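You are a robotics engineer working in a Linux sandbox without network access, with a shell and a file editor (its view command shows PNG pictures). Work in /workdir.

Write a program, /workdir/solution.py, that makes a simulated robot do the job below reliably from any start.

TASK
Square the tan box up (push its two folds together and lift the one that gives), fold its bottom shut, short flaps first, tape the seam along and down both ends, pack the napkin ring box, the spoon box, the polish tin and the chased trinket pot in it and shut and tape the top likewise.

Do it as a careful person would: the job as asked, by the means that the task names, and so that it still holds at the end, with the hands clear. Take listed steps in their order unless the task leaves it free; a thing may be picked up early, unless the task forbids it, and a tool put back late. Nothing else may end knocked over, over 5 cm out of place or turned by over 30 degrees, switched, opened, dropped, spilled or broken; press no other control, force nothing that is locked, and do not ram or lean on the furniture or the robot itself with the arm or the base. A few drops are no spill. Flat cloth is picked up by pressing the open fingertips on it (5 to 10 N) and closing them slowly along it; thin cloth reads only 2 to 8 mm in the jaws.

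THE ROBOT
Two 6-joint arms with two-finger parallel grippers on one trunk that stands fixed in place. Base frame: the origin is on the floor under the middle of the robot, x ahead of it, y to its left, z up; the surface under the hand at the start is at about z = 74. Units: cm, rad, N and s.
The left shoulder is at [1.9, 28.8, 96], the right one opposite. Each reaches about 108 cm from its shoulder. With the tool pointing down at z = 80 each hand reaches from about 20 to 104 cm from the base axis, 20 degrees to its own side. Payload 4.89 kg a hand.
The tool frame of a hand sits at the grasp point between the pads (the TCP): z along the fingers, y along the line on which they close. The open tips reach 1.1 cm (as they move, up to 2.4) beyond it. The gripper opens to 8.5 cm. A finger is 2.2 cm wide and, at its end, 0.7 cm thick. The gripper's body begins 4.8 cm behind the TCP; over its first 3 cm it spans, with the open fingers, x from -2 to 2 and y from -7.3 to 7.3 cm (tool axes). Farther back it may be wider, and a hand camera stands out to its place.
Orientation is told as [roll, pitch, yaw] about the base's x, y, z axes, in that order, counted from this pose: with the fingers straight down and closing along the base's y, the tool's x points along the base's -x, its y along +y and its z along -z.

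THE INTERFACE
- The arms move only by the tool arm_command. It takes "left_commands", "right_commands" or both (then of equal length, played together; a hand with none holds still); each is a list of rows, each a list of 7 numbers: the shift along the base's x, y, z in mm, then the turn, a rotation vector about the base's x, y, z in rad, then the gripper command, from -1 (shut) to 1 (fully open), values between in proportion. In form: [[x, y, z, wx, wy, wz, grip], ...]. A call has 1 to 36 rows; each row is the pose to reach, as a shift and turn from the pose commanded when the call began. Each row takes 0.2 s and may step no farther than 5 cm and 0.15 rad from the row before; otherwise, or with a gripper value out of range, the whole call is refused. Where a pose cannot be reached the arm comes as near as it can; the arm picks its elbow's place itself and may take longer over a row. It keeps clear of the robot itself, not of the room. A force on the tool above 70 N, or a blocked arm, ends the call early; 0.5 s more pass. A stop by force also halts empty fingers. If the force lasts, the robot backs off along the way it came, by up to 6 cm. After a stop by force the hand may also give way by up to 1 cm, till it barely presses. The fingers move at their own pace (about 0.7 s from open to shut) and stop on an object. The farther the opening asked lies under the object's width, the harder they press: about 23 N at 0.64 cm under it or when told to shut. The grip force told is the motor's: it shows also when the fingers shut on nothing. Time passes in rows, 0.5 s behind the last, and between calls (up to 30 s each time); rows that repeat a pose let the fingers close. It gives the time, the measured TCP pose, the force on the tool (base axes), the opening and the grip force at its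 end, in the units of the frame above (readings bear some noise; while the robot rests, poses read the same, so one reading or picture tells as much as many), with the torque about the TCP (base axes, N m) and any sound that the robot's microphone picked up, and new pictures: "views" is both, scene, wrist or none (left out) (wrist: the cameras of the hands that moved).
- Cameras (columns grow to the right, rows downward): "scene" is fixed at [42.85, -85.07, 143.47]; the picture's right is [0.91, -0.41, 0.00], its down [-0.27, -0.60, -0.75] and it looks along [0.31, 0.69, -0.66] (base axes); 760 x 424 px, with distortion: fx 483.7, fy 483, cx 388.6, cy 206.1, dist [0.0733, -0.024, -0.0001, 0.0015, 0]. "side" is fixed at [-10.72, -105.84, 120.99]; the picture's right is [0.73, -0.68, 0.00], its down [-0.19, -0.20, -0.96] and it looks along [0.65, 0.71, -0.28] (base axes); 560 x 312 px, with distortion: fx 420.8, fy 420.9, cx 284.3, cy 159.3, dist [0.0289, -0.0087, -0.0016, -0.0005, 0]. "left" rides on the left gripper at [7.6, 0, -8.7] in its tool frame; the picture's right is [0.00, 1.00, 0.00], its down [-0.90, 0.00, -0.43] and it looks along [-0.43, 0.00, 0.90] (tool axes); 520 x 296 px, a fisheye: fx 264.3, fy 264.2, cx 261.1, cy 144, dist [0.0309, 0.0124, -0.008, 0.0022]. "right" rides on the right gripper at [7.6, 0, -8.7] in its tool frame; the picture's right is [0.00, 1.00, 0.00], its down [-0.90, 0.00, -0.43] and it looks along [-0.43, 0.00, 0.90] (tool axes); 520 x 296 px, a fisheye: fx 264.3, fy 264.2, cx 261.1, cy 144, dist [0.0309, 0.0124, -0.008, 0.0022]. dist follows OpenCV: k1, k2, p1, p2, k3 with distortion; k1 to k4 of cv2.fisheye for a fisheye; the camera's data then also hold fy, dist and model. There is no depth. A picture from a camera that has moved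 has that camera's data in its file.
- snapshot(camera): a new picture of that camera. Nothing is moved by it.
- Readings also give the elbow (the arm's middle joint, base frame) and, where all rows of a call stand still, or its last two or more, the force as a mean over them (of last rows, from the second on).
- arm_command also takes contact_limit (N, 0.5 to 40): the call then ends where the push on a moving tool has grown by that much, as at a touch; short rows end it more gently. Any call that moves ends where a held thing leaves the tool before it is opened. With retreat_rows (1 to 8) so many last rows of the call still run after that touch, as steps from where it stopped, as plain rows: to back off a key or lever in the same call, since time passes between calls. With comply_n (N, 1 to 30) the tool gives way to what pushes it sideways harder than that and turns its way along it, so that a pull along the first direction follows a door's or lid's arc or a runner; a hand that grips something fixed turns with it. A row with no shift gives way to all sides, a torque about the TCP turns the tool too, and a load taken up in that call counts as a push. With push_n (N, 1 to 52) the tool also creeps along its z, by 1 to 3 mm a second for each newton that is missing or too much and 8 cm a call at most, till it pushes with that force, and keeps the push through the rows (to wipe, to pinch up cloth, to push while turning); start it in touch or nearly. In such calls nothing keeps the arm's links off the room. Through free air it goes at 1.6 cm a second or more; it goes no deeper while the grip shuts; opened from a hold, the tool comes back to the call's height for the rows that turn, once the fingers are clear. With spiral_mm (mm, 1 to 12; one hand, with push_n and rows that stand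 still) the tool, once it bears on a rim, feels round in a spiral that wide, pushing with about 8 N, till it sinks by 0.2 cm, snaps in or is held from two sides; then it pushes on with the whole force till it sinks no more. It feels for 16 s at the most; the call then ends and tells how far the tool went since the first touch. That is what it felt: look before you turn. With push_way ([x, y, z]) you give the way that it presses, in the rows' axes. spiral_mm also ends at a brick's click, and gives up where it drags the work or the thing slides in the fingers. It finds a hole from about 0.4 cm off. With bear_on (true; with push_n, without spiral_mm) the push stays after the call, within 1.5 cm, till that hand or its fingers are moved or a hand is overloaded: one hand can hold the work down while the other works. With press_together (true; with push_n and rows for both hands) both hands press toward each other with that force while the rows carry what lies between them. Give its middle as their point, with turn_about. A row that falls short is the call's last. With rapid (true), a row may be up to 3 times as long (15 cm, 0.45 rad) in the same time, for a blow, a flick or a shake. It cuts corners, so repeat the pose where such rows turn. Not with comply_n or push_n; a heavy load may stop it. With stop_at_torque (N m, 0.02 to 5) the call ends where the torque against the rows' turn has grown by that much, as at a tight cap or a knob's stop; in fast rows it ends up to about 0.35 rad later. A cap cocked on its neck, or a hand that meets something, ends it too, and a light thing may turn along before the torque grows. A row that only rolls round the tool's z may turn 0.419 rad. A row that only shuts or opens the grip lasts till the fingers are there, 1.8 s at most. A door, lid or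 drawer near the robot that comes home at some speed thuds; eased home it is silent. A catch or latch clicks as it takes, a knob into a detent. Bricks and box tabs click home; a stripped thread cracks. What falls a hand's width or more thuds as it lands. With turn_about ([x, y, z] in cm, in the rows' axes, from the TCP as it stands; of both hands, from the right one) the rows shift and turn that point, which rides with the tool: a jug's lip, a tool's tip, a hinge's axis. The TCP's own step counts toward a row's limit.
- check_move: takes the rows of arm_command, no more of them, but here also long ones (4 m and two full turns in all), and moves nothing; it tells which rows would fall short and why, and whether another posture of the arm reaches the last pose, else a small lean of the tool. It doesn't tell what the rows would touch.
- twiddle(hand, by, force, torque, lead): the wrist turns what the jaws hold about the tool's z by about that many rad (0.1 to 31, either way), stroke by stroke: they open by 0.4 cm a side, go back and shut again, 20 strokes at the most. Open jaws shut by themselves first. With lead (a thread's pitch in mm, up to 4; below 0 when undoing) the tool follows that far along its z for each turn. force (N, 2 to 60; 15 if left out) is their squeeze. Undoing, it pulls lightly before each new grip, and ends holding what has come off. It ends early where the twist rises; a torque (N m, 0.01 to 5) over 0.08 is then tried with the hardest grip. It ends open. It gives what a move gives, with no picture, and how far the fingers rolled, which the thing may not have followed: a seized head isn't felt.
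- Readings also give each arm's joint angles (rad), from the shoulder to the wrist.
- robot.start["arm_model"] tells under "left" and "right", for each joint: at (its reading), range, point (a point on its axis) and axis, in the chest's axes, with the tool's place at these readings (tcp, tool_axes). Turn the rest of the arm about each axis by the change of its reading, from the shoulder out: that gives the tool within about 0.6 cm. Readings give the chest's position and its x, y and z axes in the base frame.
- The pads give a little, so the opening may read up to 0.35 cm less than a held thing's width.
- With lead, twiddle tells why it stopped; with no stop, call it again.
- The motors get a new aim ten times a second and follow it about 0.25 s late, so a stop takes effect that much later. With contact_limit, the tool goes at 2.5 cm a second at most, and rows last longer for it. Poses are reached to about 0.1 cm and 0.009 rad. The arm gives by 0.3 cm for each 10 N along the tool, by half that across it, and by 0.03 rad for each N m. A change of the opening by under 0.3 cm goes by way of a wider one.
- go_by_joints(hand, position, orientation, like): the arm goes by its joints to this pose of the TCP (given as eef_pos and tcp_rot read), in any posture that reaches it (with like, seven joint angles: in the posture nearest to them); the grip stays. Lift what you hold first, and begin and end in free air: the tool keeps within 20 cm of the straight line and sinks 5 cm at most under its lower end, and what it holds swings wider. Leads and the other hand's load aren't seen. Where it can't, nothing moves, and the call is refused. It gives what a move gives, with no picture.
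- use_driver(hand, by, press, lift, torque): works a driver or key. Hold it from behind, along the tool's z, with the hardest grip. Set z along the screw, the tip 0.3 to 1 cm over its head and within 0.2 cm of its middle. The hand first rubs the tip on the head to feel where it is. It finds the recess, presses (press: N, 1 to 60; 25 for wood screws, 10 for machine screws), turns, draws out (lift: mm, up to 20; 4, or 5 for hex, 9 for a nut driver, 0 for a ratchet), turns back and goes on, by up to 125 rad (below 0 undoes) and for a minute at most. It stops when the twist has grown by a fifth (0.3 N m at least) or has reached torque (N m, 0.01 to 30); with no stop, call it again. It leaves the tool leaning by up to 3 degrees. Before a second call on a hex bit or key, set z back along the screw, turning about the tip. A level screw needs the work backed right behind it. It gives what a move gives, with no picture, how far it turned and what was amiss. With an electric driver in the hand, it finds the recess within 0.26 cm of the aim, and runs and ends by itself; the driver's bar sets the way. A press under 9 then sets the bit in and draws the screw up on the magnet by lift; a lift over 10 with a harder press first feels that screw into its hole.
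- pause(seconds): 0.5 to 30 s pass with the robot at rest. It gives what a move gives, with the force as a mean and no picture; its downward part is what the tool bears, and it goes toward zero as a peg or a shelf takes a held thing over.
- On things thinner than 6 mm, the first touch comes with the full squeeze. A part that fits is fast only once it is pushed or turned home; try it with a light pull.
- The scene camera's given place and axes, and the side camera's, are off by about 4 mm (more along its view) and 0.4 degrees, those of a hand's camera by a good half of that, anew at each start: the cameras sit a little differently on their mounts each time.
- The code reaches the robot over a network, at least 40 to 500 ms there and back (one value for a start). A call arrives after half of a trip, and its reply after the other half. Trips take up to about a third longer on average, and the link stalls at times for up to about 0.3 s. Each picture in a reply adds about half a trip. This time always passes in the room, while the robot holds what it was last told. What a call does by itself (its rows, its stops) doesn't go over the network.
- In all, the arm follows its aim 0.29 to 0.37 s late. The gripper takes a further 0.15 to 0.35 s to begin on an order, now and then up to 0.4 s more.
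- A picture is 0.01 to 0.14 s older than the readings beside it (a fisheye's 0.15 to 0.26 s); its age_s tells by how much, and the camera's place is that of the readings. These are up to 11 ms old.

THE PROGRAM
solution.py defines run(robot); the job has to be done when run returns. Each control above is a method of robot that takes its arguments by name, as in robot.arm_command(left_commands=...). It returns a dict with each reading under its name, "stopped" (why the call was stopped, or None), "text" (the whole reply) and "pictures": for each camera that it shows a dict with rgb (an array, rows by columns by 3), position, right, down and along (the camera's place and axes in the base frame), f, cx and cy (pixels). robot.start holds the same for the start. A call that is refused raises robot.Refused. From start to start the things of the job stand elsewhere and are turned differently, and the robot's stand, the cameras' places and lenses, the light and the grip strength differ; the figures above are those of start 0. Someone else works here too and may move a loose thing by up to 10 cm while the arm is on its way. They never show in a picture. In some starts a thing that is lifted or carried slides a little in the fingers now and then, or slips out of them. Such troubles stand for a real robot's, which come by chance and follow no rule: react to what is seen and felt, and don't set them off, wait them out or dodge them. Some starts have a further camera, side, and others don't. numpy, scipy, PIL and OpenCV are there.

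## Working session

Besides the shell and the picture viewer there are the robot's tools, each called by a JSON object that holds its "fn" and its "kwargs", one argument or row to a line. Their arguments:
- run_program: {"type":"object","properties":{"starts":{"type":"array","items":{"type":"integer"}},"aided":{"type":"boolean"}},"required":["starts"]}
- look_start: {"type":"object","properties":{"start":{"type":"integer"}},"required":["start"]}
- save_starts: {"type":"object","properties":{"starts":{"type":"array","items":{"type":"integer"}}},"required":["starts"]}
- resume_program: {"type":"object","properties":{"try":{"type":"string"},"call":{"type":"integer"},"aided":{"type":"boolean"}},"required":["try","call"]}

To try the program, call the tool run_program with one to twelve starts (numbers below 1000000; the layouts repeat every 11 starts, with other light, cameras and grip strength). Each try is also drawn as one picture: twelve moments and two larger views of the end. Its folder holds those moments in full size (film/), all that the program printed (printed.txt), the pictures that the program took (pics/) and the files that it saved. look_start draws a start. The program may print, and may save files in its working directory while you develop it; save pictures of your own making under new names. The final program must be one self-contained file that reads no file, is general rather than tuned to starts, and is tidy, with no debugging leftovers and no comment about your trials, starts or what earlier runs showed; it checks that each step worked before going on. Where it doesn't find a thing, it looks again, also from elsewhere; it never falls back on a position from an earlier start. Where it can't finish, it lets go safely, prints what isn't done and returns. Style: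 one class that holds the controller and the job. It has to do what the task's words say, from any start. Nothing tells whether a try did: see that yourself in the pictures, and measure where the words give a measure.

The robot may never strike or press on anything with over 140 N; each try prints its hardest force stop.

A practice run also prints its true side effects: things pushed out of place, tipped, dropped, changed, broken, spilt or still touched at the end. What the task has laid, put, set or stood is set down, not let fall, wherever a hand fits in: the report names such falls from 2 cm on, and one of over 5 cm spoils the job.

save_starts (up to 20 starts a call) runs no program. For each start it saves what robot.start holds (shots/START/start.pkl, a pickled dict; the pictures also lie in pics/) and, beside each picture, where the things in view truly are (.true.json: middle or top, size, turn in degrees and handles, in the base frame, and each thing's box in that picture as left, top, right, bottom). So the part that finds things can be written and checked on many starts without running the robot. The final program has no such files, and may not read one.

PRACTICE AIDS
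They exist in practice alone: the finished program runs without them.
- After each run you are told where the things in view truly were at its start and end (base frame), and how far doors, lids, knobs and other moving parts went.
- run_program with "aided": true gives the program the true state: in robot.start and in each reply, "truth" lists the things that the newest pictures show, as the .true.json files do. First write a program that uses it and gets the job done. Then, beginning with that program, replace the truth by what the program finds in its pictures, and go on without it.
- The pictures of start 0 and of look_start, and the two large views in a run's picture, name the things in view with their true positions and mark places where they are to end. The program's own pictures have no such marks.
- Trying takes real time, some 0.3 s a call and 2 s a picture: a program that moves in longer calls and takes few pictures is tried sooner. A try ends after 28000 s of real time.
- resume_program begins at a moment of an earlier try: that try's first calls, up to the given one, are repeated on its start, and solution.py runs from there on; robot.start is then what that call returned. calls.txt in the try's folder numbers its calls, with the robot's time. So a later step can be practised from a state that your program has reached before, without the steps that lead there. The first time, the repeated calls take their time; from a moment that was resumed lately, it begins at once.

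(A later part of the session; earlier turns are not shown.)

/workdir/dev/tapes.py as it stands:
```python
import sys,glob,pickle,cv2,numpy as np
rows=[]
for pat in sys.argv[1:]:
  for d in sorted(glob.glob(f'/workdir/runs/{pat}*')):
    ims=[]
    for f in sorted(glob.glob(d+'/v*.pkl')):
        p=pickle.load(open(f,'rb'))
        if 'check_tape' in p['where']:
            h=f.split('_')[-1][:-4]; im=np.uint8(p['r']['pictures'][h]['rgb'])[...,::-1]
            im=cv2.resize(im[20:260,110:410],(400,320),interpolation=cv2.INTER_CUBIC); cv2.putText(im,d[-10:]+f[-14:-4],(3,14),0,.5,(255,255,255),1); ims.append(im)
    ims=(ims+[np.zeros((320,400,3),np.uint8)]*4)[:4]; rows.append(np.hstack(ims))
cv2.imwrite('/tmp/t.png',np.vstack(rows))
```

```bash
cd /workdir && sed -n 25,135p runs/052_start55/log.txt | cut -c1-220
```

```text
18 [38] clear_bench/park/pick/follow l [86.3 -3.3 77.2] F[0 0 0] g4.5
19 [39] clear_bench/park/pick/follow l [86.3 -3.2 79.2] F[ 0  0 -2] g4.5
20 [44] clear_bench/park/put_aside/travel l [82.2 28.2 80.2] F[ 0 -1 -2] g4.5
21 [47] clear_bench/park/put_aside/set_down l [82.1 28.3 77.3] F[-1  0 -1] g4.5 stopped in row 15 (left hand): the force on the tool changed by as much as was asked; the commanded pose now lies on the row's line, as far 
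22 [49] clear_bench/park/put_aside/set_down l [82.1 28.2 77.3] F[0 0 0] g5.6
23 [52] clear_bench/park/put_aside/withdraw/follow l [81.5 29.2 86.6] F[0 1 0] g5.6
24 [57] clear_bench/park/pick/travel l [66.4 -5.1 87.4] F[0 0 0] g6.8
   SEE napkin ring box [66.11 -5.53 67.83] c=0.76 
26 [58] clear_bench/park/pick/follow l [66.2 -5.5 83.6] F[0 2 0] g6.8
27 [62] clear_bench/park/pick/follow l [66.2 -5.5 77.9] F[-1 -2  2] g6.8
28 [64] clear_bench/park/pick/follow l [66.2 -5.5 77.9] F[0 0 0] g4.7
29 [65] clear_bench/park/pick/follow l [66.2 -5.6 79.9] F[ 0 -1 -1] g4.7
30 [69] clear_bench/park/put_aside/travel l [64.2 21.9 80.9] F[-1 -1  0] g4.7
31 [73] clear_bench/park/put_aside/set_down l [64.1 22.  77.9] F[ 0 -1  0] g4.7 stopped in row 15 (left hand): the force on the tool changed by as much as was asked; the commanded pose now lies on the row's line, as far 
32 [75] clear_bench/park/put_aside/set_down l [64.1 22.  77.9] F[0 0 0] g5.7
33 [78] clear_bench/park/put_aside/withdraw/follow l [64.1 22.  87.3] F[-1  0  0] g5.7
=== step 2 draw the carton in (call 33) 23:46:31
34 [82] draw_carton_in/find_flat_carton/travel l [ 51.9  16.  119. ] F[0 0 0] g8.5 r [ 51.9 -42.  119. ] F[0 0 0] g8.5
   SEE tan box [ 85.94 -27.89 -27.75   2.  ] c=0.95 
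37 [87] draw_carton_in/travel l [ 86.2 -24.2  79. ] F[1 0 0] g0.0 r [ 77.  -44.6  79.1] F[0 0 0] g0.0
38 [89] draw_carton_in/press l [ 86.3 -24.2  77.2] F[0 0 1] g0.0 r [ 76.9 -44.6  77.5] F[0 0 3] g0.0
39 [91] draw_carton_in/press/bear l [ 86.3 -24.2  77.1] F[0 0 4] g0.0 r [ 76.9 -44.6  77.5] F[-3 -1  8] g0.0
40 [92] draw_carton_in/press/bear l [ 86.3 -24.2  77.1] F[0 1 6] g0.0 r [ 76.9 -44.6  77.5] F[-1  1  9] g0.0
41 [94] draw_carton_in/press/bear l [ 86.3 -24.2  77. ] F[0 1 7] g0.0 r [ 76.9 -44.6  77.5] F[-4  2 10] g0.0
42 [96] draw_carton_in/press/bear l [ 86.3 -24.2  77. ] F[0 2 9] g0.0 r [ 77.  -44.6  77.5] F[-2  0 10] g0.0
43 [101] draw_carton_in l [72.1 -3.3 77. ] F[ 2 -4 11] g0.0 r [ 72.6 -26.   77.6] F[ 0 -4  9] g0.0
44 [103] draw_carton_in l [72.  -3.  79.4] F[ 0  0 -1] g0.0 r [ 72.5 -25.8  80.1] F[ 1  0 -1] g0.0
45 [107] draw_carton_in/find_flat_carton/travel l [ 52.1  16.  119. ] F[-1  0  0] g8.5 r [ 51.9 -42.  119.2] F[-1  0  0] g8.5
   SEE tan box [74.44 -8.3  -1.38  2.  ] c=0.95 
48 [111] draw_carton_in/travel l [73.8 -4.9 79.3] F[ 0 -1  0] g0.0 r [ 73.5 -26.9  79.1] F[1 0 0] g0.0
49 [113] draw_carton_in/press l [73.8 -4.8 77.6] F[0 0 2] g0.0 r [ 73.6 -27.   77.4] F[-1  0  3] g0.0
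50 [115] draw_carton_in/press/bear l [73.8 -4.8 77.5] F[0 0 4] g0.0 r [ 73.6 -27.   77.4] F[-1  2  9] g0.0
51 [116] draw_carton_in/press/bear l [73.8 -4.8 77.3] F[1 1 5] g0.0 r [ 73.6 -27.   77.5] F[-1  3 10] g0.0
52 [118] draw_carton_in/press/bear l [73.8 -4.8 77.3] F[-1  0  7] g0.0 r [ 73.6 -27.   77.5] F[ 0  3 10] g0.0
53 [120] draw_carton_in/press/bear l [73.8 -4.8 77.3] F[0 2 9] g0.0 r [ 73.6 -27.   77.5] F[-1  2 10] g0.0
54 [123] draw_carton_in l [72.4 -3.7 77.3] F[ 4 -3 10] g0.0 r [ 72.6 -25.9  77.6] F[ 2 -2 10] g0.0
55 [124] draw_carton_in l [72.2 -3.6 79.8] F[-1  0  0] g0.0 r [ 72.6 -25.7  80.1] F[0 0 0] g0.0
56 [128] draw_carton_in/find_flat_carton/travel l [ 51.8  16.1 119.3] F[-1  0  0] g8.5 r [ 51.9 -42.1 118.9] F[-1  0  0] g8.5
   SEE tan box [73.04 -7.31 -0.51  2.  ] c=0.95 
=== step 3 open the carton (call 58) 23:47:46
59 [133] open_carton/travel l [73.   6.2 78.6] F[0 1 1] g6.0 r [ 72.7 -35.5  78.8] F[ 0  0 -1] g6.0
60 [135] open_carton l [73.3  5.9 75.9] F[0 0 2] g6.0 r [ 73.  -35.6  75.9] F[0 1 5] g6.1
61 [137] open_carton l [73.3  4.8 75.9] F[-1  4  4] g6.1 r [ 73.  -34.4  75.9] F[ 0 -3  3] g6.1
62 [142] open_carton/lift_fold r [ 73.1 -33.1  76.6] F[  0 -40   2] g6.1
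63 [144] open_carton/lift_fold l [73.5  6.2 75.9] F[-1 43  8] g6.1 r [ 73.2 -32.8  76.7] F[  1 -48   3] g6.1
64 [149] open_carton/lift_fold l [73.4  5.5 75.9] F[ 1 22  6] g6.1 r [ 73.1 -31.3  83.8] F[  0 -17   8] g6.1
65 [154] open_carton/lift_fold l [73.3  5.4 76.1] F[-1  3  3] g6.1 r [ 73.  -20.9  89.1] F[ 0 -2  0] g6.0
66 [158] open_carton/lift_fold r [ 73.  -33.   80.6] F[-2 -2  1] g6.0
67 [159] open_carton l [73.3  6.3 78.8] F[0 0 1] g6.1 r [ 72.9 -33.8  83.6] F[-1  1  1] g6.0
68 [162] open_carton/find_box/travel l [ 60.4  11.  117.4] F[0 0 0] g8.5 r [ 60.5 -25.4 117.2] F[0 0 1] g8.5
   SEE tan box [73.22 -7.44  1.49 24.75] c=0.97 
71 [166] open_carton/draw_carton_in/find_flat_carton/travel l [ 51.9  15.7 119. ] F[0 0 0] g8.5 r [ 51.8 -42.  119.2] F[ 0 -1  0] g8.5
   SEE tan box [73.78 -6.99  4.82  2.  ] c=0.54 
74 [169] open_carton/draw_carton_in/find_flat_carton/travel l [ 60.   34.3 114.3] F[0 1 0] g8.5 r [ 59.7 -58.1 113.9] F[0 0 0] g8.5
   SEE tan box [73.68 -6.88  2.71  2.  ] c=0.54 
77 [173] open_carton/draw_carton_in/find_flat_carton/travel l [ 45.8  -2.2 122.1] F[ 0 -1  0] g8.5 r [ 46.  -45.9 122.2] F[0 0 0] g8.5
   SEE tan box [73.81 -6.9   6.14  2.  ] c=0.60 
!!! TROUBLE the tan box is not to be seen
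80 [176] back_off/travel l [ 51.9  16.1 118.9] F[0 1 1] g8.5 r [ 52.  -42.2 119.1] F[0 0 0] g8.5
81 [179] take_stock/find_box/travel l [ 60.5  11.  117.4] F[0 0 0] g8.5 r [ 60.4 -26.  117.6] F[0 0 0] g8.5
   SEE tan box [73.28 -7.4   0.96 24.8 ] c=0.97 
=== step 3 open the carton (call 83) 23:49:12
84 [183] open_carton/travel l [73.2  6.  78.5] F[-1  0  1] g6.0 r [ 74.  -35.6  78.6] F[ 1 -1  1] g6.0
85 [186] open_carton l [72.9  6.1 76. ] F[0 0 1] g6.0 r [ 73.6 -35.8  75.9] F[0 0 0] g6.0
86 [187] open_carton l [73.   4.9 76. ] F[0 0 1] g6.0 r [ 73.6 -34.4  75.9] F[0 0 1] g6.0
87 [192] open_carton/lift_fold r [ 73.7 -32.3  77. ] F[  3 -15   8] g6.1
88 [197] open_carton/lift_fold l [72.9  5.3 75.9] F[-1 14 -1] g6.0 r [ 73.6 -29.8  77.2] F[  0 -19  15] g6.0 stops so far: 1, the hardest at 70 N stopped in row 19 (right hand): the force on the tool passed its limit at 
!!! TROUBLE a hand ran into something
89 [198] back_off l [73.   5.2 79.8] F[ 1  2 -1] g6.0 stops so far: 1, the hardest at 70 N
90 [200] back_off r [ 73.6 -30.1  81.2] F[ 0 -1 -1] g6.0 stops so far: 1, the hardest at 70 N
91 [205] back_off/travel l [ 52.   16.  119.1] F[0 0 0] g8.5 r [ 51.8 -42.  119. ] F[-1  0  0] g8.5 stops so far: 1, the hardest at 70 N
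92 [208] take_stock/find_box/travel l [ 60.5  10.8 117.4] F[0 0 0] g8.5 r [ 60.4 -25.7 117.5] F[0 0 0] g8.5 stops so far: 1, the hardest at 70 N
   SEE tan box [73.27 -5.99  1.76 29.11] c=0.96 
=== step 3 open the carton (call 94) 23:49:57
95 [212] open_carton/travel l [72.8  7.7 78.6] F[0 0 1] g6.0 r [ 74.1 -34.3  78.4] F[1 0 1] g6.0 stops so far: 1, the hardest at 70 N
96 [214] open_carton l [73.   7.4 76. ] F[ 0  0 -1] g6.0 r [ 74.3 -34.3  76. ] F[0 2 1] g6.0 stops so far: 1, the hardest at 70 N
97 [216] open_carton l [73.   6.  76.1] F[0 1 0] g6.0 r [ 74.2 -33.   76.1] F[0 0 1] g6.0 stops so far: 1, the hardest at 70 N
98 [221] open_carton/lift_fold r [ 74.3 -30.8  77.3] F[  1 -15   9] g6.0 stops so far: 1, the hardest at 70 N
99 [226] open_carton/lift_fold l [73.   6.4 76. ] F[-1 10  0] g6.0 r [ 74.2 -28.3  77.7] F[  0 -15  16] g6.0 stops so far: 1, the hardest at 70 N
100 [230] open_carton/lift_fold l [73.  6. 76.] F[1 1 0] g6.0 r [ 74.1 -29.1  83.9] F[ 0 -2  0] g6.0 stops so far: 1, the hardest at 70 N
101 [235] open_carton/lift_fold l [73.   6.7 76.2] F[-1  2 -2] g6.0 r [ 73.9 -19.5  89.4] F[ 0 -1  1] g6.0 stops so far: 1, the hardest at 70 N
102 [239] open_carton/lift_fold r [ 74.  -31.5  81. ] F[ 1  0 -1] g6.0 stops so far: 1, the hardest at 70 N
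103 [240] open_carton l [73.   7.6 79.1] F[0 0 0] g6.0 r [ 74.  -32.6  83.9] F[-1  0  0] g6.0 stops so far: 1, the hardest at 70 N
104 [244] open_carton/find_box/travel l [ 60.5  12.2 117.4] F[0 0 0] g8.5 r [ 60.6 -24.1 117.6] F[0 0 1] g8.5 stops so far: 1, the hardest at 70 N
   SEE tan box [73.31 -5.88  3.18 29.75] c=0.97 
=== step 4 square the carton up (call 106) 23:50:38
107 [248] square_carton/travel l [56.4 -8.6 79.2] F[ 1  0 -1] g0.0 r [ 74.9 -33.9  78.6] F[0 0 0] g6.0 stops so far: 1, the hardest at 70 N
108 [249] square_carton l [60.5 -8.6 78.1] F[0 0 0] g0.0 stops so far: 1, the hardest at 70 N
109 [251] square_carton/press l [60.5 -8.6 76.8] F[-1  2  9] g0.0 stops so far: 1, the hardest at 70 N
110 [253] square_carton/press/bear l [60.5 -8.6 76.8] F[-3  4 20] g0.0 stops so far: 1, the hardest at 70 N
113 [270] square_carton r [73.6 -8.8 85.6] F[  1 -11  10] g6.2 stops so far: 1, the hardest at 70 N
115 [276] square_carton r [ 74.3 -24.2  88. ] F[0 0 0] g6.0 stops so far: 1, the hardest at 70 N
116 [277] square_carton l [56.5 -8.6 78.8] F[0 0 0] g0.0 stops so far: 1, the hardest at 70 N
117 [281] square_carton/find_box/travel l [ 60.5  12.4 117.4] F[0 0 0] g8.5 r [ 60.5 -24.1 117.3] F[0 0 0] g8.5 stops so far: 1, the hardest at 70 N
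   SEE tan box [73.46 -5.69  2.7  91.16] c=0.95 
=== step 5 stand it bottom up (call 119) 23:51:29
120 [285] stand_bottom_up/tip_box/carry_box/travel l [71.7 14.5 89.3] F[-1 -1 -1] g6.0 r [ 73.5 -25.3  89.4] F[0 1 1] g6.0 stops so far: 1, the hardest at 70 N
121 [287] stand_bottom_up/tip_box/carry_box l [71.9  9.4 82.4] F[0 0 0] g6.0 r [ 73.3 -20.4  82.4] F[0 0 0] g6.0 stops so far: 1, the hardest at 70 N
122 [290] stand_bottom_up/tip_box/carry_box l [72.   7.7 82.4] F[ 0 10  0] g6.0 r [ 73.2 -18.8  82.5] F[ 0 -9 -1] g6.0 stops so far: 1, the hardest at 70 N
123 [297] stand_bottom_up/tip_box/carry_box l [73.6  6.2 89.6] F[0 9 0] g6.0 r [ 73.6 -20.2  89.8] F[  0 -10   0] g6.0 stops so far: 1, the hardest at 70 N
124 [298] stand_bottom_up/tip_box/carry_box l [73.7  6.2 88.1] F[0 9 0] g6.0 r [ 73.7 -20.2  88.2] F[ 0 -9 -1] g6.0 stops so far: 1, the hardest at 70 N
125 [300] stand_bottom_up/tip_box/carry_box l [73.6  7.5 88.1] F[0 1 0] g6.0 r [ 73.7 -21.4  88.2] F[0 0 1] g6.0 stops so far: 1, the hardest at 70 N
126 [302] stand_bottom_up/tip_box/carry_box l [73.  11.9 93.2] F[0 0 0] g6.0 r [ 72.9 -26.   93.3] F[0 0 0] g6.0 stops so far: 1, the hardest at 70 N
127 [305] stand_bottom_up/find_box/travel l [ 60.2  11.2 117.6] F[0 0 0] g8.5 r [ 60.1 -25.2 117.6] F[0 0 0] g8.5 stops so far: 1, the hardest at 70 N
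   SEE tan box [73.02 -6.9   1.16 -1.12  5.1   2.08  3.26  1.33] c=0.87 
=== step 6 fold the short flaps of the bottom (call 129) 23:52:04
130 [308] fold_short_flaps/fold_flaps/travel l [ 72.5  11.1 103.8] F[ 0 -1 -1] g0.0 r [ 73.5 -24.8 103.9] F[0 0 0] g0.0 stops so far: 1, the hardest at 70 N
131 [310] fold_short_flaps/fold_flaps l [72.6 10.  99. ] F[0 0 0] g0.0 r [ 73.3 -23.8  99.1] F[0 0 0] g0.0 stops so far: 1, the hardest at 70 N
132 [316] fold_short_flaps/fold_flaps l [72.8  1.  97.5] F[0 2 4] g0.0 r [ 73.3 -14.9  97.6] F[ 0 -4  2] g0.0 stops so far: 1, the hardest at 70 N
133 [317] fold_short_flaps/fold_flaps l [72.8  0.2 95.6] F[ 1 -2  6] g0.0 r [ 73.2 -14.   95.6] F[ 0 -2  5] g0.0 stops so far: 1, the hardest at 70 N
135 [328] fold_short_flaps/fold_flaps l [72.8  1.7 91. ] F[ 1 -3  2] g0.0 r [ 73.2 -15.5  91.1] F[0 2 3] g0.0 stops so far: 1, the hardest at 70 N
```

```bash
cd /workdir && for d in runs/05[0-2]_* runs/04[3-9]_*; do [ -f $d/log.txt ] && awk -v d=$d '/open_carton\/find_box/{getline; print d, $0}' $d/log.txt | head -1; done | sed 's/SEE tan box//' | awk '{print $1, $(NF-1)}' | sort -k2 -n | head -50; echo; for d in runs/05[1-2]_*; do awk -v d=$d '/square_carton\/find_box/{getline; print d, $(NF-1)}' $d/log.txt ; done | sort -k2 -n | tr '\n' ' '
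```

```text
runs/043_start24 leftW=31.1
runs/043_start25 leftW=32
runs/043_start26 leftW=31.5
runs/043_start27 leftW=31.5
runs/043_start28 leftW=32.2
runs/043_start29 leftW=32.1
runs/043_start30 leftW=31.3
runs/043_start32 leftW=30.8
runs/043_start33 leftW=31.3
runs/046_start31 leftW=30.6
runs/051_start36 ]
runs/051_start38 ]
runs/043_start31 1.1]
runs/052_start55 24.75]
runs/052_start47 27.84]
runs/051_start35 28.57]
runs/052_start50 28.66]
runs/051_start42 28.74]
runs/052_start45 28.99]
runs/052_start51 29.12]
runs/051_start44 29.22]
runs/052_start49 29.24]
runs/051_start34 29.36]
runs/052_start52 29.93]
runs/052_start48 30.06]
runs/052_start53 30.35]
runs/052_start54 30.66]
runs/051_start40 30.74]
runs/051_start43 30.78]
runs/051_start37 31.47]
runs/051_start39 31.92]
runs/051_start41 31.92]
runs/052_start46 32.44]

runs/051_start34 ] runs/051_start35 ] runs/051_start36 ] runs/051_start37 ] runs/052_start45 ] runs/051_start43 88.92] runs/052_start46 88.99] runs/051_start40 89.36] runs/052_start51 89.63] runs/051_start41 90.03] runs/052_start49 90.07] runs/052_start53 90.22] runs/052_start54 90.23] runs/052_start47 90.31] runs/051_start44 90.35] runs/052_start50 90.41] runs/052_start52 90.41] runs/051_start39 90.45] runs/051_start38 90.64] runs/052_start48 90.85] runs/052_start55 91.16] runs/051_start42 91.85] 
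```

```bash
cd /workdir && python3 dev/sum.py 052 2>&1 | cut -c1-250 | tail -40; python3 dev/tapes.py 052; ls -la /tmp/t.png
```

```text
052_start46 steps 0:3 1:30 2:14 3:12 4:13 5:10 6:10 7:20 8:60 9:18 10:10 11:17 12:16 13:17 14:17 15:10 16:20 17:55
     52 [114] open_carton/lift_fold l [73. 6.2 76.2] F[-2 45 4] g6.0 r [ 74.7 -32.8 77.1] F[ 2 -47 3] g6.0
     163 [396] tape/return_gun/put_gun_back r [ 79.2 -50.3 77.5] F[ 0 0 -2] g2.2 stopped in row 4 (right hand): TOUCH
     229 SEE spoon  [ 75.8 -15.3  89.8] c=0.58 err=0.0 tilt None
     246 SEE spoon  [ 75.6 -15.1  85.2] c=0.58 err=0.0 tilt None
     345 [864] tape/return_gun/put_gun_back r [ 79.1 -50.1 77.6] F[ 0 0 -2] g2.2 stopped in row 4 (right hand): TOUCH
052_start47 steps 0:3 1:19 2:13 3:12 4:13 5:10 6:10 7:21 8:59 9:17 10:10 11:17 12:18 13:16 14:17 15:10 16:20 17:57
     40 [88] open_carton/lift_fold l [74.2 7.3 75.9] F[-1 44 3] g6.0 r [ 73.8 -31.7 77.2] F[ 0 -47 3] g6.0
052_start48 steps 0:3 1:20 2:13 3:12 4:13 5:11 6:10 7:21 8:59 9:17 10:10 11:17 12:16 13:17 14:18 15:10 16:20 17:57
     41 [88] open_carton/lift_fold l [73.9 7. 76.1] F[ 0 46 4] g6.0 r [ 73.2 -32. 77. ] F[ -1 -49 3] g6.0
052_start49 steps 0:3 1:40 2:23 3:12 4:13 5:11 6:10 7:20 8:58 9:17 10:11 11:17 12:16 13:16 14:16 14:17 15:10 16:20 17:57
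     71 [165] open_carton/lift_fold l [73. 6.3 76. ] F[-2 45 4] g6.0 r [ 74.1 -32.7 77. ] F[ 1 -48 3] g6.0
     274 [701] pack l [ 75.5 13.3 100.2] F[1 1 0] g0.0 heard: thud stopped in row 14 (left hand): the held thing left the tool; the commanded pose is now the measured one
     !!! TROUBLE the napkin ring box slipped out of the fingers
     280 SEE napkin [ 45. -95.   0.] c=0.0 err=0.0 tilt None
052_start50 steps 0:3 1:30 2:15 3:12 4:13 5:10 6:10 7:20 8:64 9:17 10:11 11:17 12:17 13:16 14:17 15:10 16:20 17:64
     53 [120] open_carton/lift_fold l [72.9 10.5 76. ] F[-4 45 4] g6.0 r [ 74.8 -28.4 77.1] F[ 3 -49 3] g6.0
052_start51 steps 0:3 1:0 2:13 3:12 4:12 5:12 6:10 7:20 8:60 9:17 10:10 11:17 12:17 13:16 14:17 15:10 16:20 17:54
     21 [40] open_carton/lift_fold l [72.6 7.9 75.9] F[-3 41 9] g6.1 r [ 73.7 -31. 77.3] F[ 2 -47 3] g6.0
052_start52 steps 0:3 1:70 2:12 3:12 4:13 5:10 6:10 7:20 8:61 9:17 10:10 11:17 12:16 13:17 14:18 15:10 16:21 17:52
     34 [78] clear_bench/park/pick/slide/follow l [100.8 -2.7 80.8] F[0 0 2] g0.0 stopped in row 28 (left hand): TOUCH
     90 [209] open_carton/lift_fold l [74.2 5.3 75.9] F[-1 43 6] g6.1 r [ 74. -33.6 77.3] F[ 1 -49 3] g6.0
052_start53 steps 0:3 1:20 2:15 3:12 4:13 5:11 6:10 7:20 8:63 9:17 10:12 11:17 12:17 13:17 14:18 15:10 16:20 17:58
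     43 [104] open_carton/lift_fold l [74.6 6.5 76. ] F[-1 44 4] g6.0 r [ 74.4 -32.5 77. ] F[ 1 -47 3] g6.0
052_start54 steps 0:3 1:10 2:14 3:12 4:14 5:11 6:10 7:20 8:60 9:17 10:10 11:17 12:17 13:17 14:17 15:10 16:20 17:54
     32 [80] open_carton/lift_fold l [73.9 6.8 76. ] F[-1 45 3] g6.0 r [ 74.7 -32.2 77. ] F[ 1 -48 3] g6.0
052_start55 steps 0:3 1:30 2:25 3:25 3:11 3:12 4:13 5:10 6:10 7:20 8:57 9:18 10:10 11:17 12:16 13:17 14:17 15:10 16:21 17:55
     63 [144] open_carton/lift_fold l [73.5 6.2 75.9] F[-1 43 8] g6.1 r [ 73.2 -32.8 76.7] F[ 1 -48 3] g6.1
     71 SEE tan bo [73.8 -7.   4.8  2. ] c=0.54 err=0.0 
     74 SEE tan bo [73.7 -6.9  2.7  2. ] c=0.54 err=0.0 
     77 SEE tan bo [73.8 -6.9  6.1  2. ] c=0.6 err=0.0 
     !!! TROUBLE the tan box is not to be seen
     88 [197] open_carton/lift_fold l [72.9 5.3 75.9] F[-1 14 -1] g6.0 r [ 73.6 -29.8 77.2] F[ 0 -19 15] g6.0 stops so far: 1, the hardest at 70 N stopped in row 19 (right han
     !!! TROUBLE a hand ran into something
     127 SEE tan bo [73.  -6.9  1.2 -1.1] c=0.87 err=0.0 
     242 SEE tan bo [73.  -7.   1.2  0. ] c=0.86 err=0.0 
     259 SEE tan bo [73.1 -7.   0.9  0. ] c=0.86 err=0.0 
     275 SEE tan bo [73.1 -7.   0.6  0. ] c=0.85 err=0.0 
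     292 SEE tan bo [73.1 -7.   0.8  0. ] c=0.86 err=0.0 
     309 SEE tan bo [73.1 -7.   0.7  0. ] c=0.87 err=0.0 
-rw-r--r-- 1 agent agent 7021541 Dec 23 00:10 /tmp/t.png
```

View /tmp/t.png

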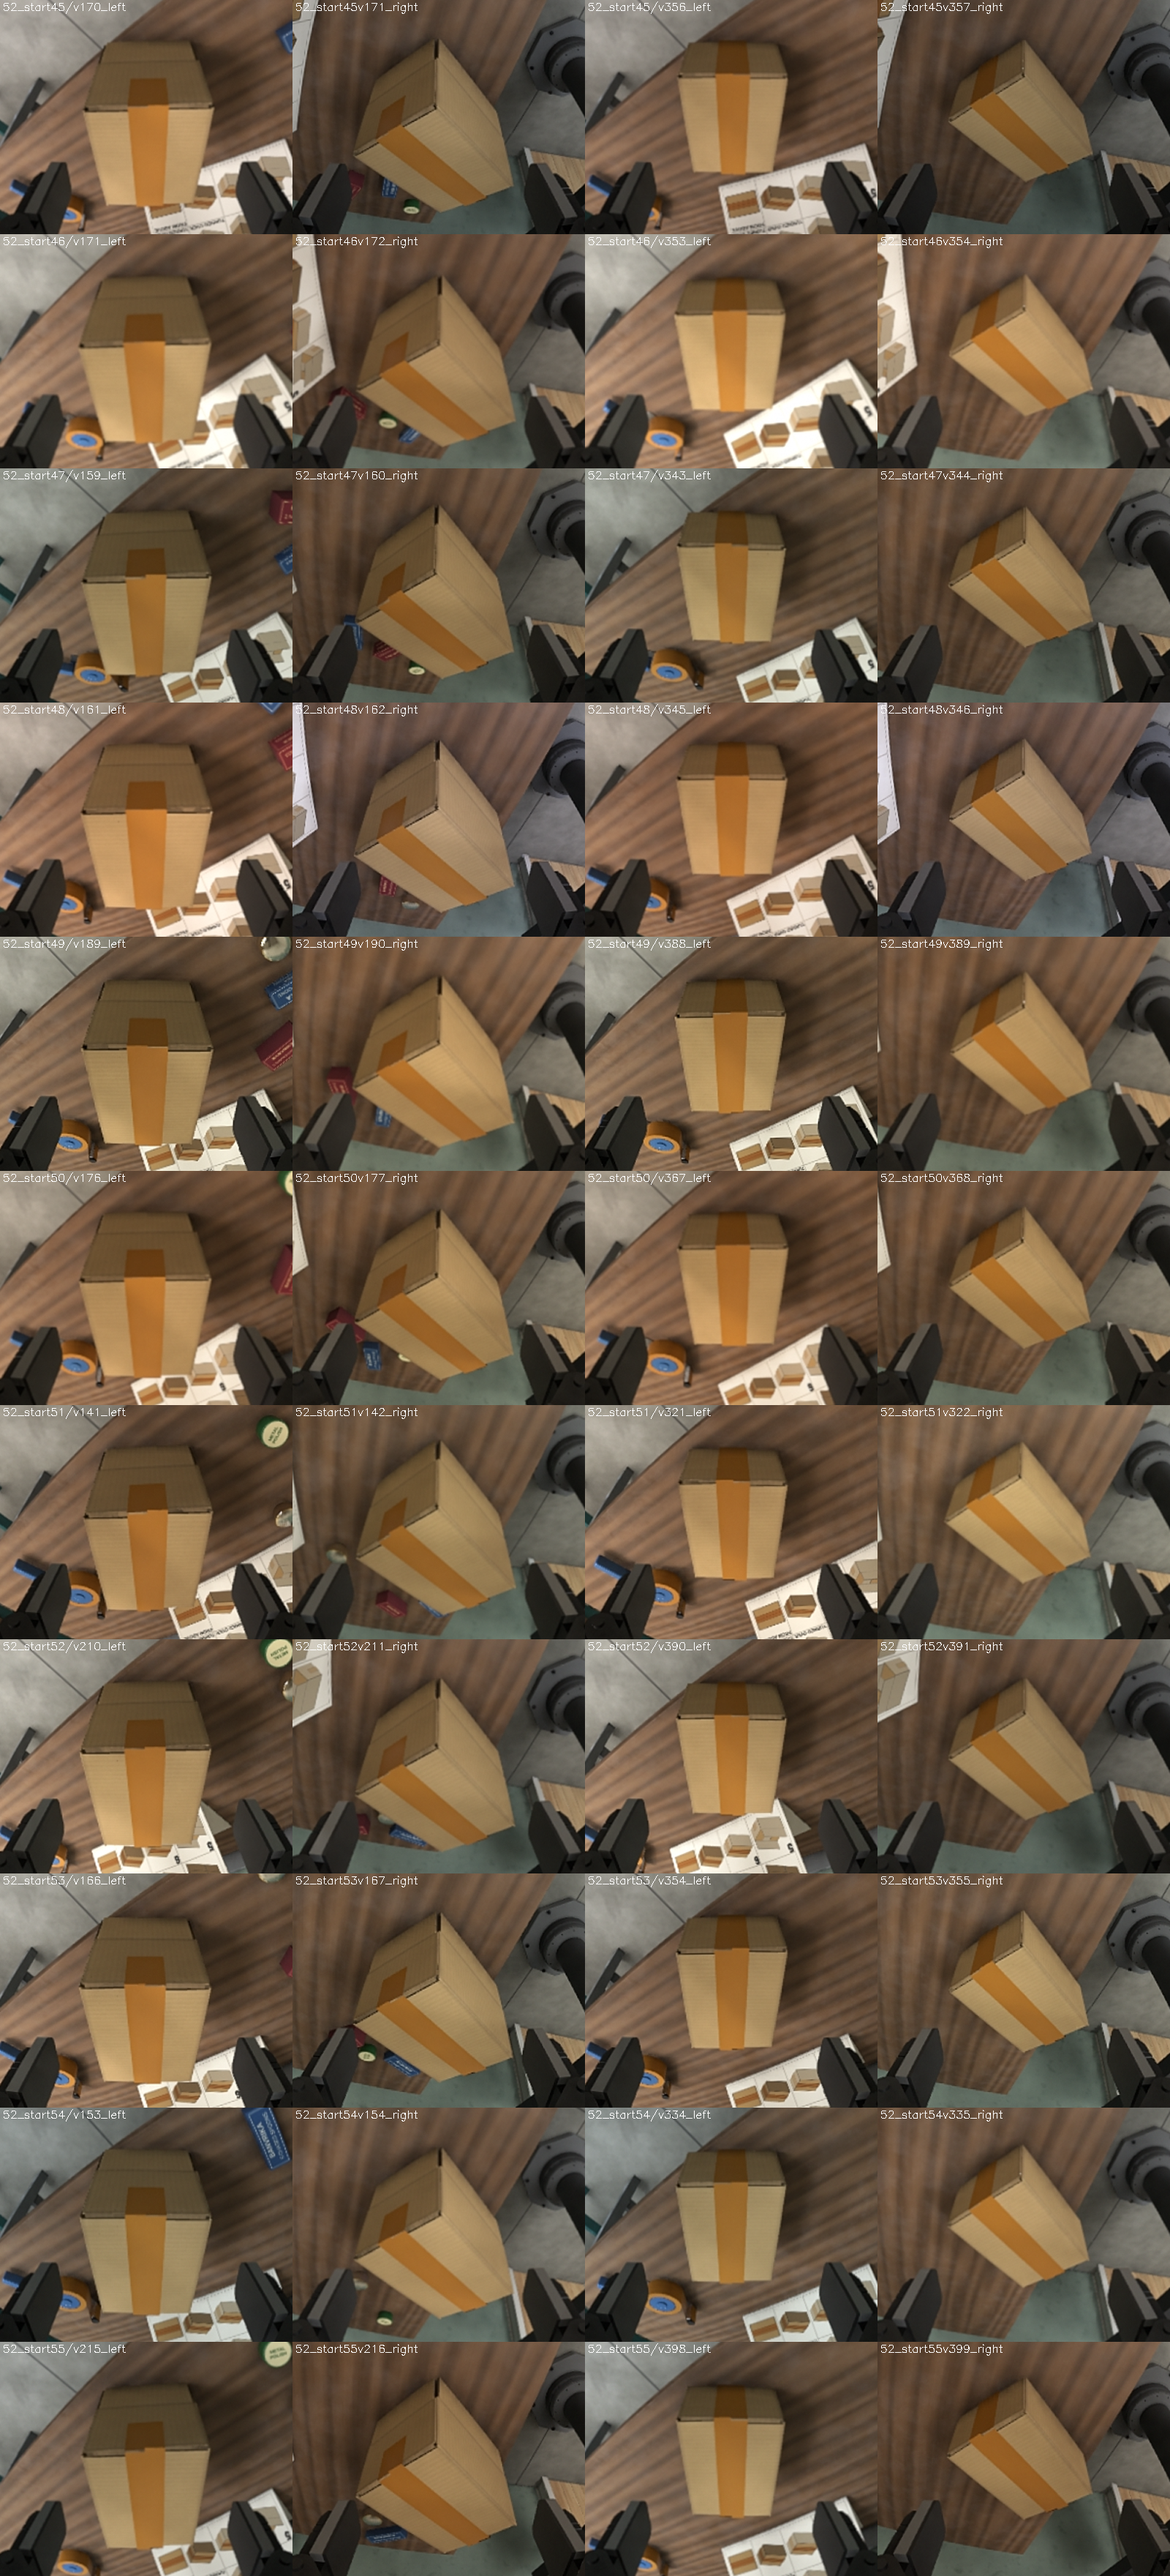

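```bash
cd /workdir && grep -A1 "open_carton/find_box" runs/043_start31/log.txt | cut -c1-200; grep -n "square_carton" runs/052_start47/log.txt | cut -c1-200; cat dev/ed.py; cat dev/build.py
```

```text
63 [153] open_carton/find_box/travel l [ 61.6  10.7 117.4] F[0 0 0] g8.5 r [ 61.8 -25.6 117.7] F[-1  0  1] g8.5 stops so far: 1, the hardest at 75 N
   SEE tan box [ 345.94 -498.44  228.52   40.  ] c=0.00 TRUE [41.  -8.3  1.1] 11.0 
66 [156] open_carton/find_box/travel l [ 53.8  10.2 118.3] F[0 0 0] g8.5 r [ 53.7 -24.8 118. ] F[0 0 0] g8.5 stops so far: 1, the hardest at 75 N
   SEE tan box [ 327.16   16.34 -211.93   40.  ] c=0.00 TRUE [41.  -8.3  1.1] 11.0 
69 [158] open_carton/find_box/travel l [ 67.8  11.2 116.5] F[0 0 0] g8.5 r [ 67.6 -25.9 116.8] F[0 0 0] g8.5 stops so far: 1, the hardest at 75 N
   SEE tan box [ 213.5  -269.33   86.07   40.  ] c=0.00 TRUE [41.  -8.3  1.1] 11.0 
55:48 [110] square_carton/travel l [57.5 -8.8 78.8] F[0 0 0] g0.0 r [ 74.  -34.2  78.2] F[0 0 0] g6.0
56:49 [112] square_carton l [61.7 -8.9 77.8] F[0 0 0] g0.0
57:50 [114] square_carton/press l [61.7 -8.8 76.8] F[-2  2 13] g0.0
58:51 [115] square_carton/press/bear l [61.7 -8.8 76.8] F[-2  3 20] g0.0
59:54 [133] square_carton r [74.4 -9.4 85.6] F[ -1 -11  10] g6.1
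60:56 [138] square_carton r [ 74.5 -25.1  88. ] F[0 0 0] g6.0
61:57 [140] square_carton l [57.6 -8.7 78.8] F[0 1 0] g0.0
62:58 [144] square_carton/find_box/travel l [ 61.8  11.5 117.6] F[-1  0  0] g8.5 r [ 61.9 -25.  117.4] F[0 0 0] g8.6
def rep(path,*pairs):
    path='/workdir/'+path; s=open(path).read()
    for a,b in zip(pairs[::2],pairs[1::2]):
        assert s.count(a)==1,(s.count(a),a); s=s.replace(a,b)
    open(path,'w').write(s)
def method(name,text,path='src/b_job.py'):
    import re
    path='/workdir/'+path; s=open(path).read(); ind='    ' if 'b_job' in path else ''
    m=re.search(r'^%sdef %s\(.*?(?=^%s(def |# |@)|^def |^class |\Z)'%(ind,name,ind),s,re.S|re.M); assert m,name
    old=m.group(0); tail=old[len(old.rstrip('\n')):]
    open(path,'w').write(s[:m.start()]+(text.strip('\n')+tail if text.strip() else '')+s[m.end():])
B='src/b_job.py'; A='src/a_head.py'
"""build.py [final] | [stop] | [stop run step]"""
import sys,pickle,glob
a=sys.argv[1:]; s=open('/workdir/src/a_head.py').read()+open('/workdir/src/b_job.py').read()
if a[:1]!=['final']:
    stop=int(a[0]) if a else 99; st=None; first=0
    if len(a)>1:
        first=int(a[2]); st=glob.glob(f'/workdir/runs/{a[1]}*/state{first}.pkl')[0]; print('resume',st,'call',pickle.load(open(st,'rb'))[0])
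    s+=open('/workdir/src/c_dev.py').read()+f'STOP,FIRST,STATE={stop},{first},{st!r}\nLOST,CALL={(a[3],int(a[4])) if a[3:] else (None,0)}\n'
open('/workdir/solution.py','w').write(s)
```

```bash
cd /workdir && for d in runs/05[0-2]_* runs/04[4-9]_*; do [ -f $d/log.txt ] && grep "open_carton/lift_fold" $d/log.txt | head -3 | sed 's/.* r \[/[/; s/ g6.*//' | tr '\n' ' ' | sed "s|^|$d |"; echo; done | grep F
```

```text
runs/051_start34 [ 73.4 -33.2  76.8] F[  1 -31   1] [ 73.6 -32.4  77. ] F[  0 -49   4] [ 73.5 -31.3  84.1] F[  1 -12   4] 
runs/051_start35 [ 73.3 -33.   76.8] F[  1 -38   1] [ 73.4 -32.7  77.1] F[  1 -50   3] [ 73.4 -31.2  84.1] F[  0 -17   8] 
runs/051_start36 [ 73.8 -32.4  77. ] F[  0 -35   1] [ 73.8 -31.9  77.2] F[  0 -49   3] [ 73.8 -30.5  84.3] F[  0 -14   7] 
runs/051_start37 [ 73.  -32.2  76.7] F[  0 -32   1] [ 73.1 -31.6  77.1] F[ -1 -50   3] [ 73.1 -30.5  84. ] F[ -1 -16   7] 
runs/051_start38 [ 73.6 -33.   76.8] F[  1 -39   2] [ 73.6 -32.6  77. ] F[  2 -48   3] [ 73.6 -31.2  84.1] F[  0 -18  10] 
runs/051_start39 [ 74.4 -28.7  76.7] F[  2 -36   1] [ 74.5 -28.3  76.9] F[  2 -49   3] [ 74.4 -27.   84. ] F[  0 -16   6] 
runs/051_start40 [ 73.2 -31.4  76.9] F[  0 -36   1] [ 73.2 -30.9  77.1] F[  0 -49   3] [ 73.2 -29.5  84.3] F[ -1 -16   8] 
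runs/051_start41 [ 74.4 -34.1  76.8] F[  1 -34   2] [ 74.4 -33.5  77.1] F[  2 -50   4] [ 74.4 -32.3  83.9] F[  0 -15   7] 
runs/051_start42 [ 74.4 -32.9  76.8] F[  0 -34   1] [ 74.4 -32.4  77. ] F[  0 -48   3] [ 74.3 -31.2  84. ] F[ -1 -16   8] 
runs/051_start43 [ 75.3 -32.7  76.8] F[  2 -38   2] [ 75.4 -32.3  77. ] F[  2 -47   2] [ 75.3 -30.9  84.1] F[  0 -15   8] 
runs/051_start44 [ 73.3 -33.3  77.1] F[ -1 -35   2] [ 73.3 -32.9  77.3] F[ -1 -47   3] [ 73.2 -31.6  84.2] F[ -1 -15   7] 
runs/052_start45 [ 74.  -33.   76.9] F[  1 -34   1] [ 74.1 -32.4  77.1] F[  0 -48   3] [ 74.1 -31.2  84.1] F[  2 -16   8] 
runs/052_start46 [ 74.6 -33.2  76.9] F[  2 -35   1] [ 74.7 -32.8  77.1] F[  2 -47   3] [ 74.4 -31.5  84.1] F[  1 -13   6] 
runs/052_start47 [ 73.7 -32.1  76.9] F[  1 -36   1] [ 73.8 -31.7  77.2] F[  0 -47   3] [ 73.8 -30.4  84.2] F[  0 -17   8] 
runs/052_start48 [ 73.2 -32.5  76.8] F[ -1 -36   1] [ 73.2 -32.   77. ] F[ -1 -49   3] [ 73.2 -30.8  84.1] F[ -2 -17   8] 
runs/052_start49 [ 73.9 -33.   76.8] F[  2 -39   1] [ 74.1 -32.7  77. ] F[  1 -48   3] [ 74.  -31.2  84.1] F[  0 -17   8] 
runs/052_start50 [ 74.7 -28.8  76.8] F[  3 -38   2] [ 74.8 -28.4  77.1] F[  3 -49   3] [ 74.7 -27.   84.2] F[  1 -16   8] 
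runs/052_start51 [ 73.7 -31.4  76.9] F[  2 -38   2] [ 73.7 -31.   77.3] F[  2 -47   3] [ 73.7 -29.6  84.2] F[  0 -16   8] 
runs/052_start52 [ 74. -34.  77.] F[  1 -38   2] [ 74.  -33.6  77.3] F[  1 -49   3] [ 74.  -32.2  84.2] F[  1 -17   7] 
runs/052_start53 [ 74.4 -32.9  76.8] F[  1 -35   1] [ 74.4 -32.5  77. ] F[  1 -47   3] [ 74.4 -31.2  84.1] F[ -1 -18   8] 
runs/052_start54 [ 74.5 -32.8  76.7] F[  1 -32   1] [ 74.7 -32.2  77. ] F[  1 -48   3] [ 74.5 -31.1  84. ] F[  1 -14   6] 
runs/052_start55 [ 73.1 -33.1  76.6] F[  0 -40   2] [ 73.2 -32.8  76.7] F[  1 -48   3] [ 73.1 -31.3  83.8] F[  0 -17   8] 
runs/046_start31 [ 74.6 -32.8  76.8] F[  0 -32   1] [ 74.6 -32.2  77.1] F[  0 -49   3] [ 74.7 -31.   84.1] F[  1 -15   7] 
```

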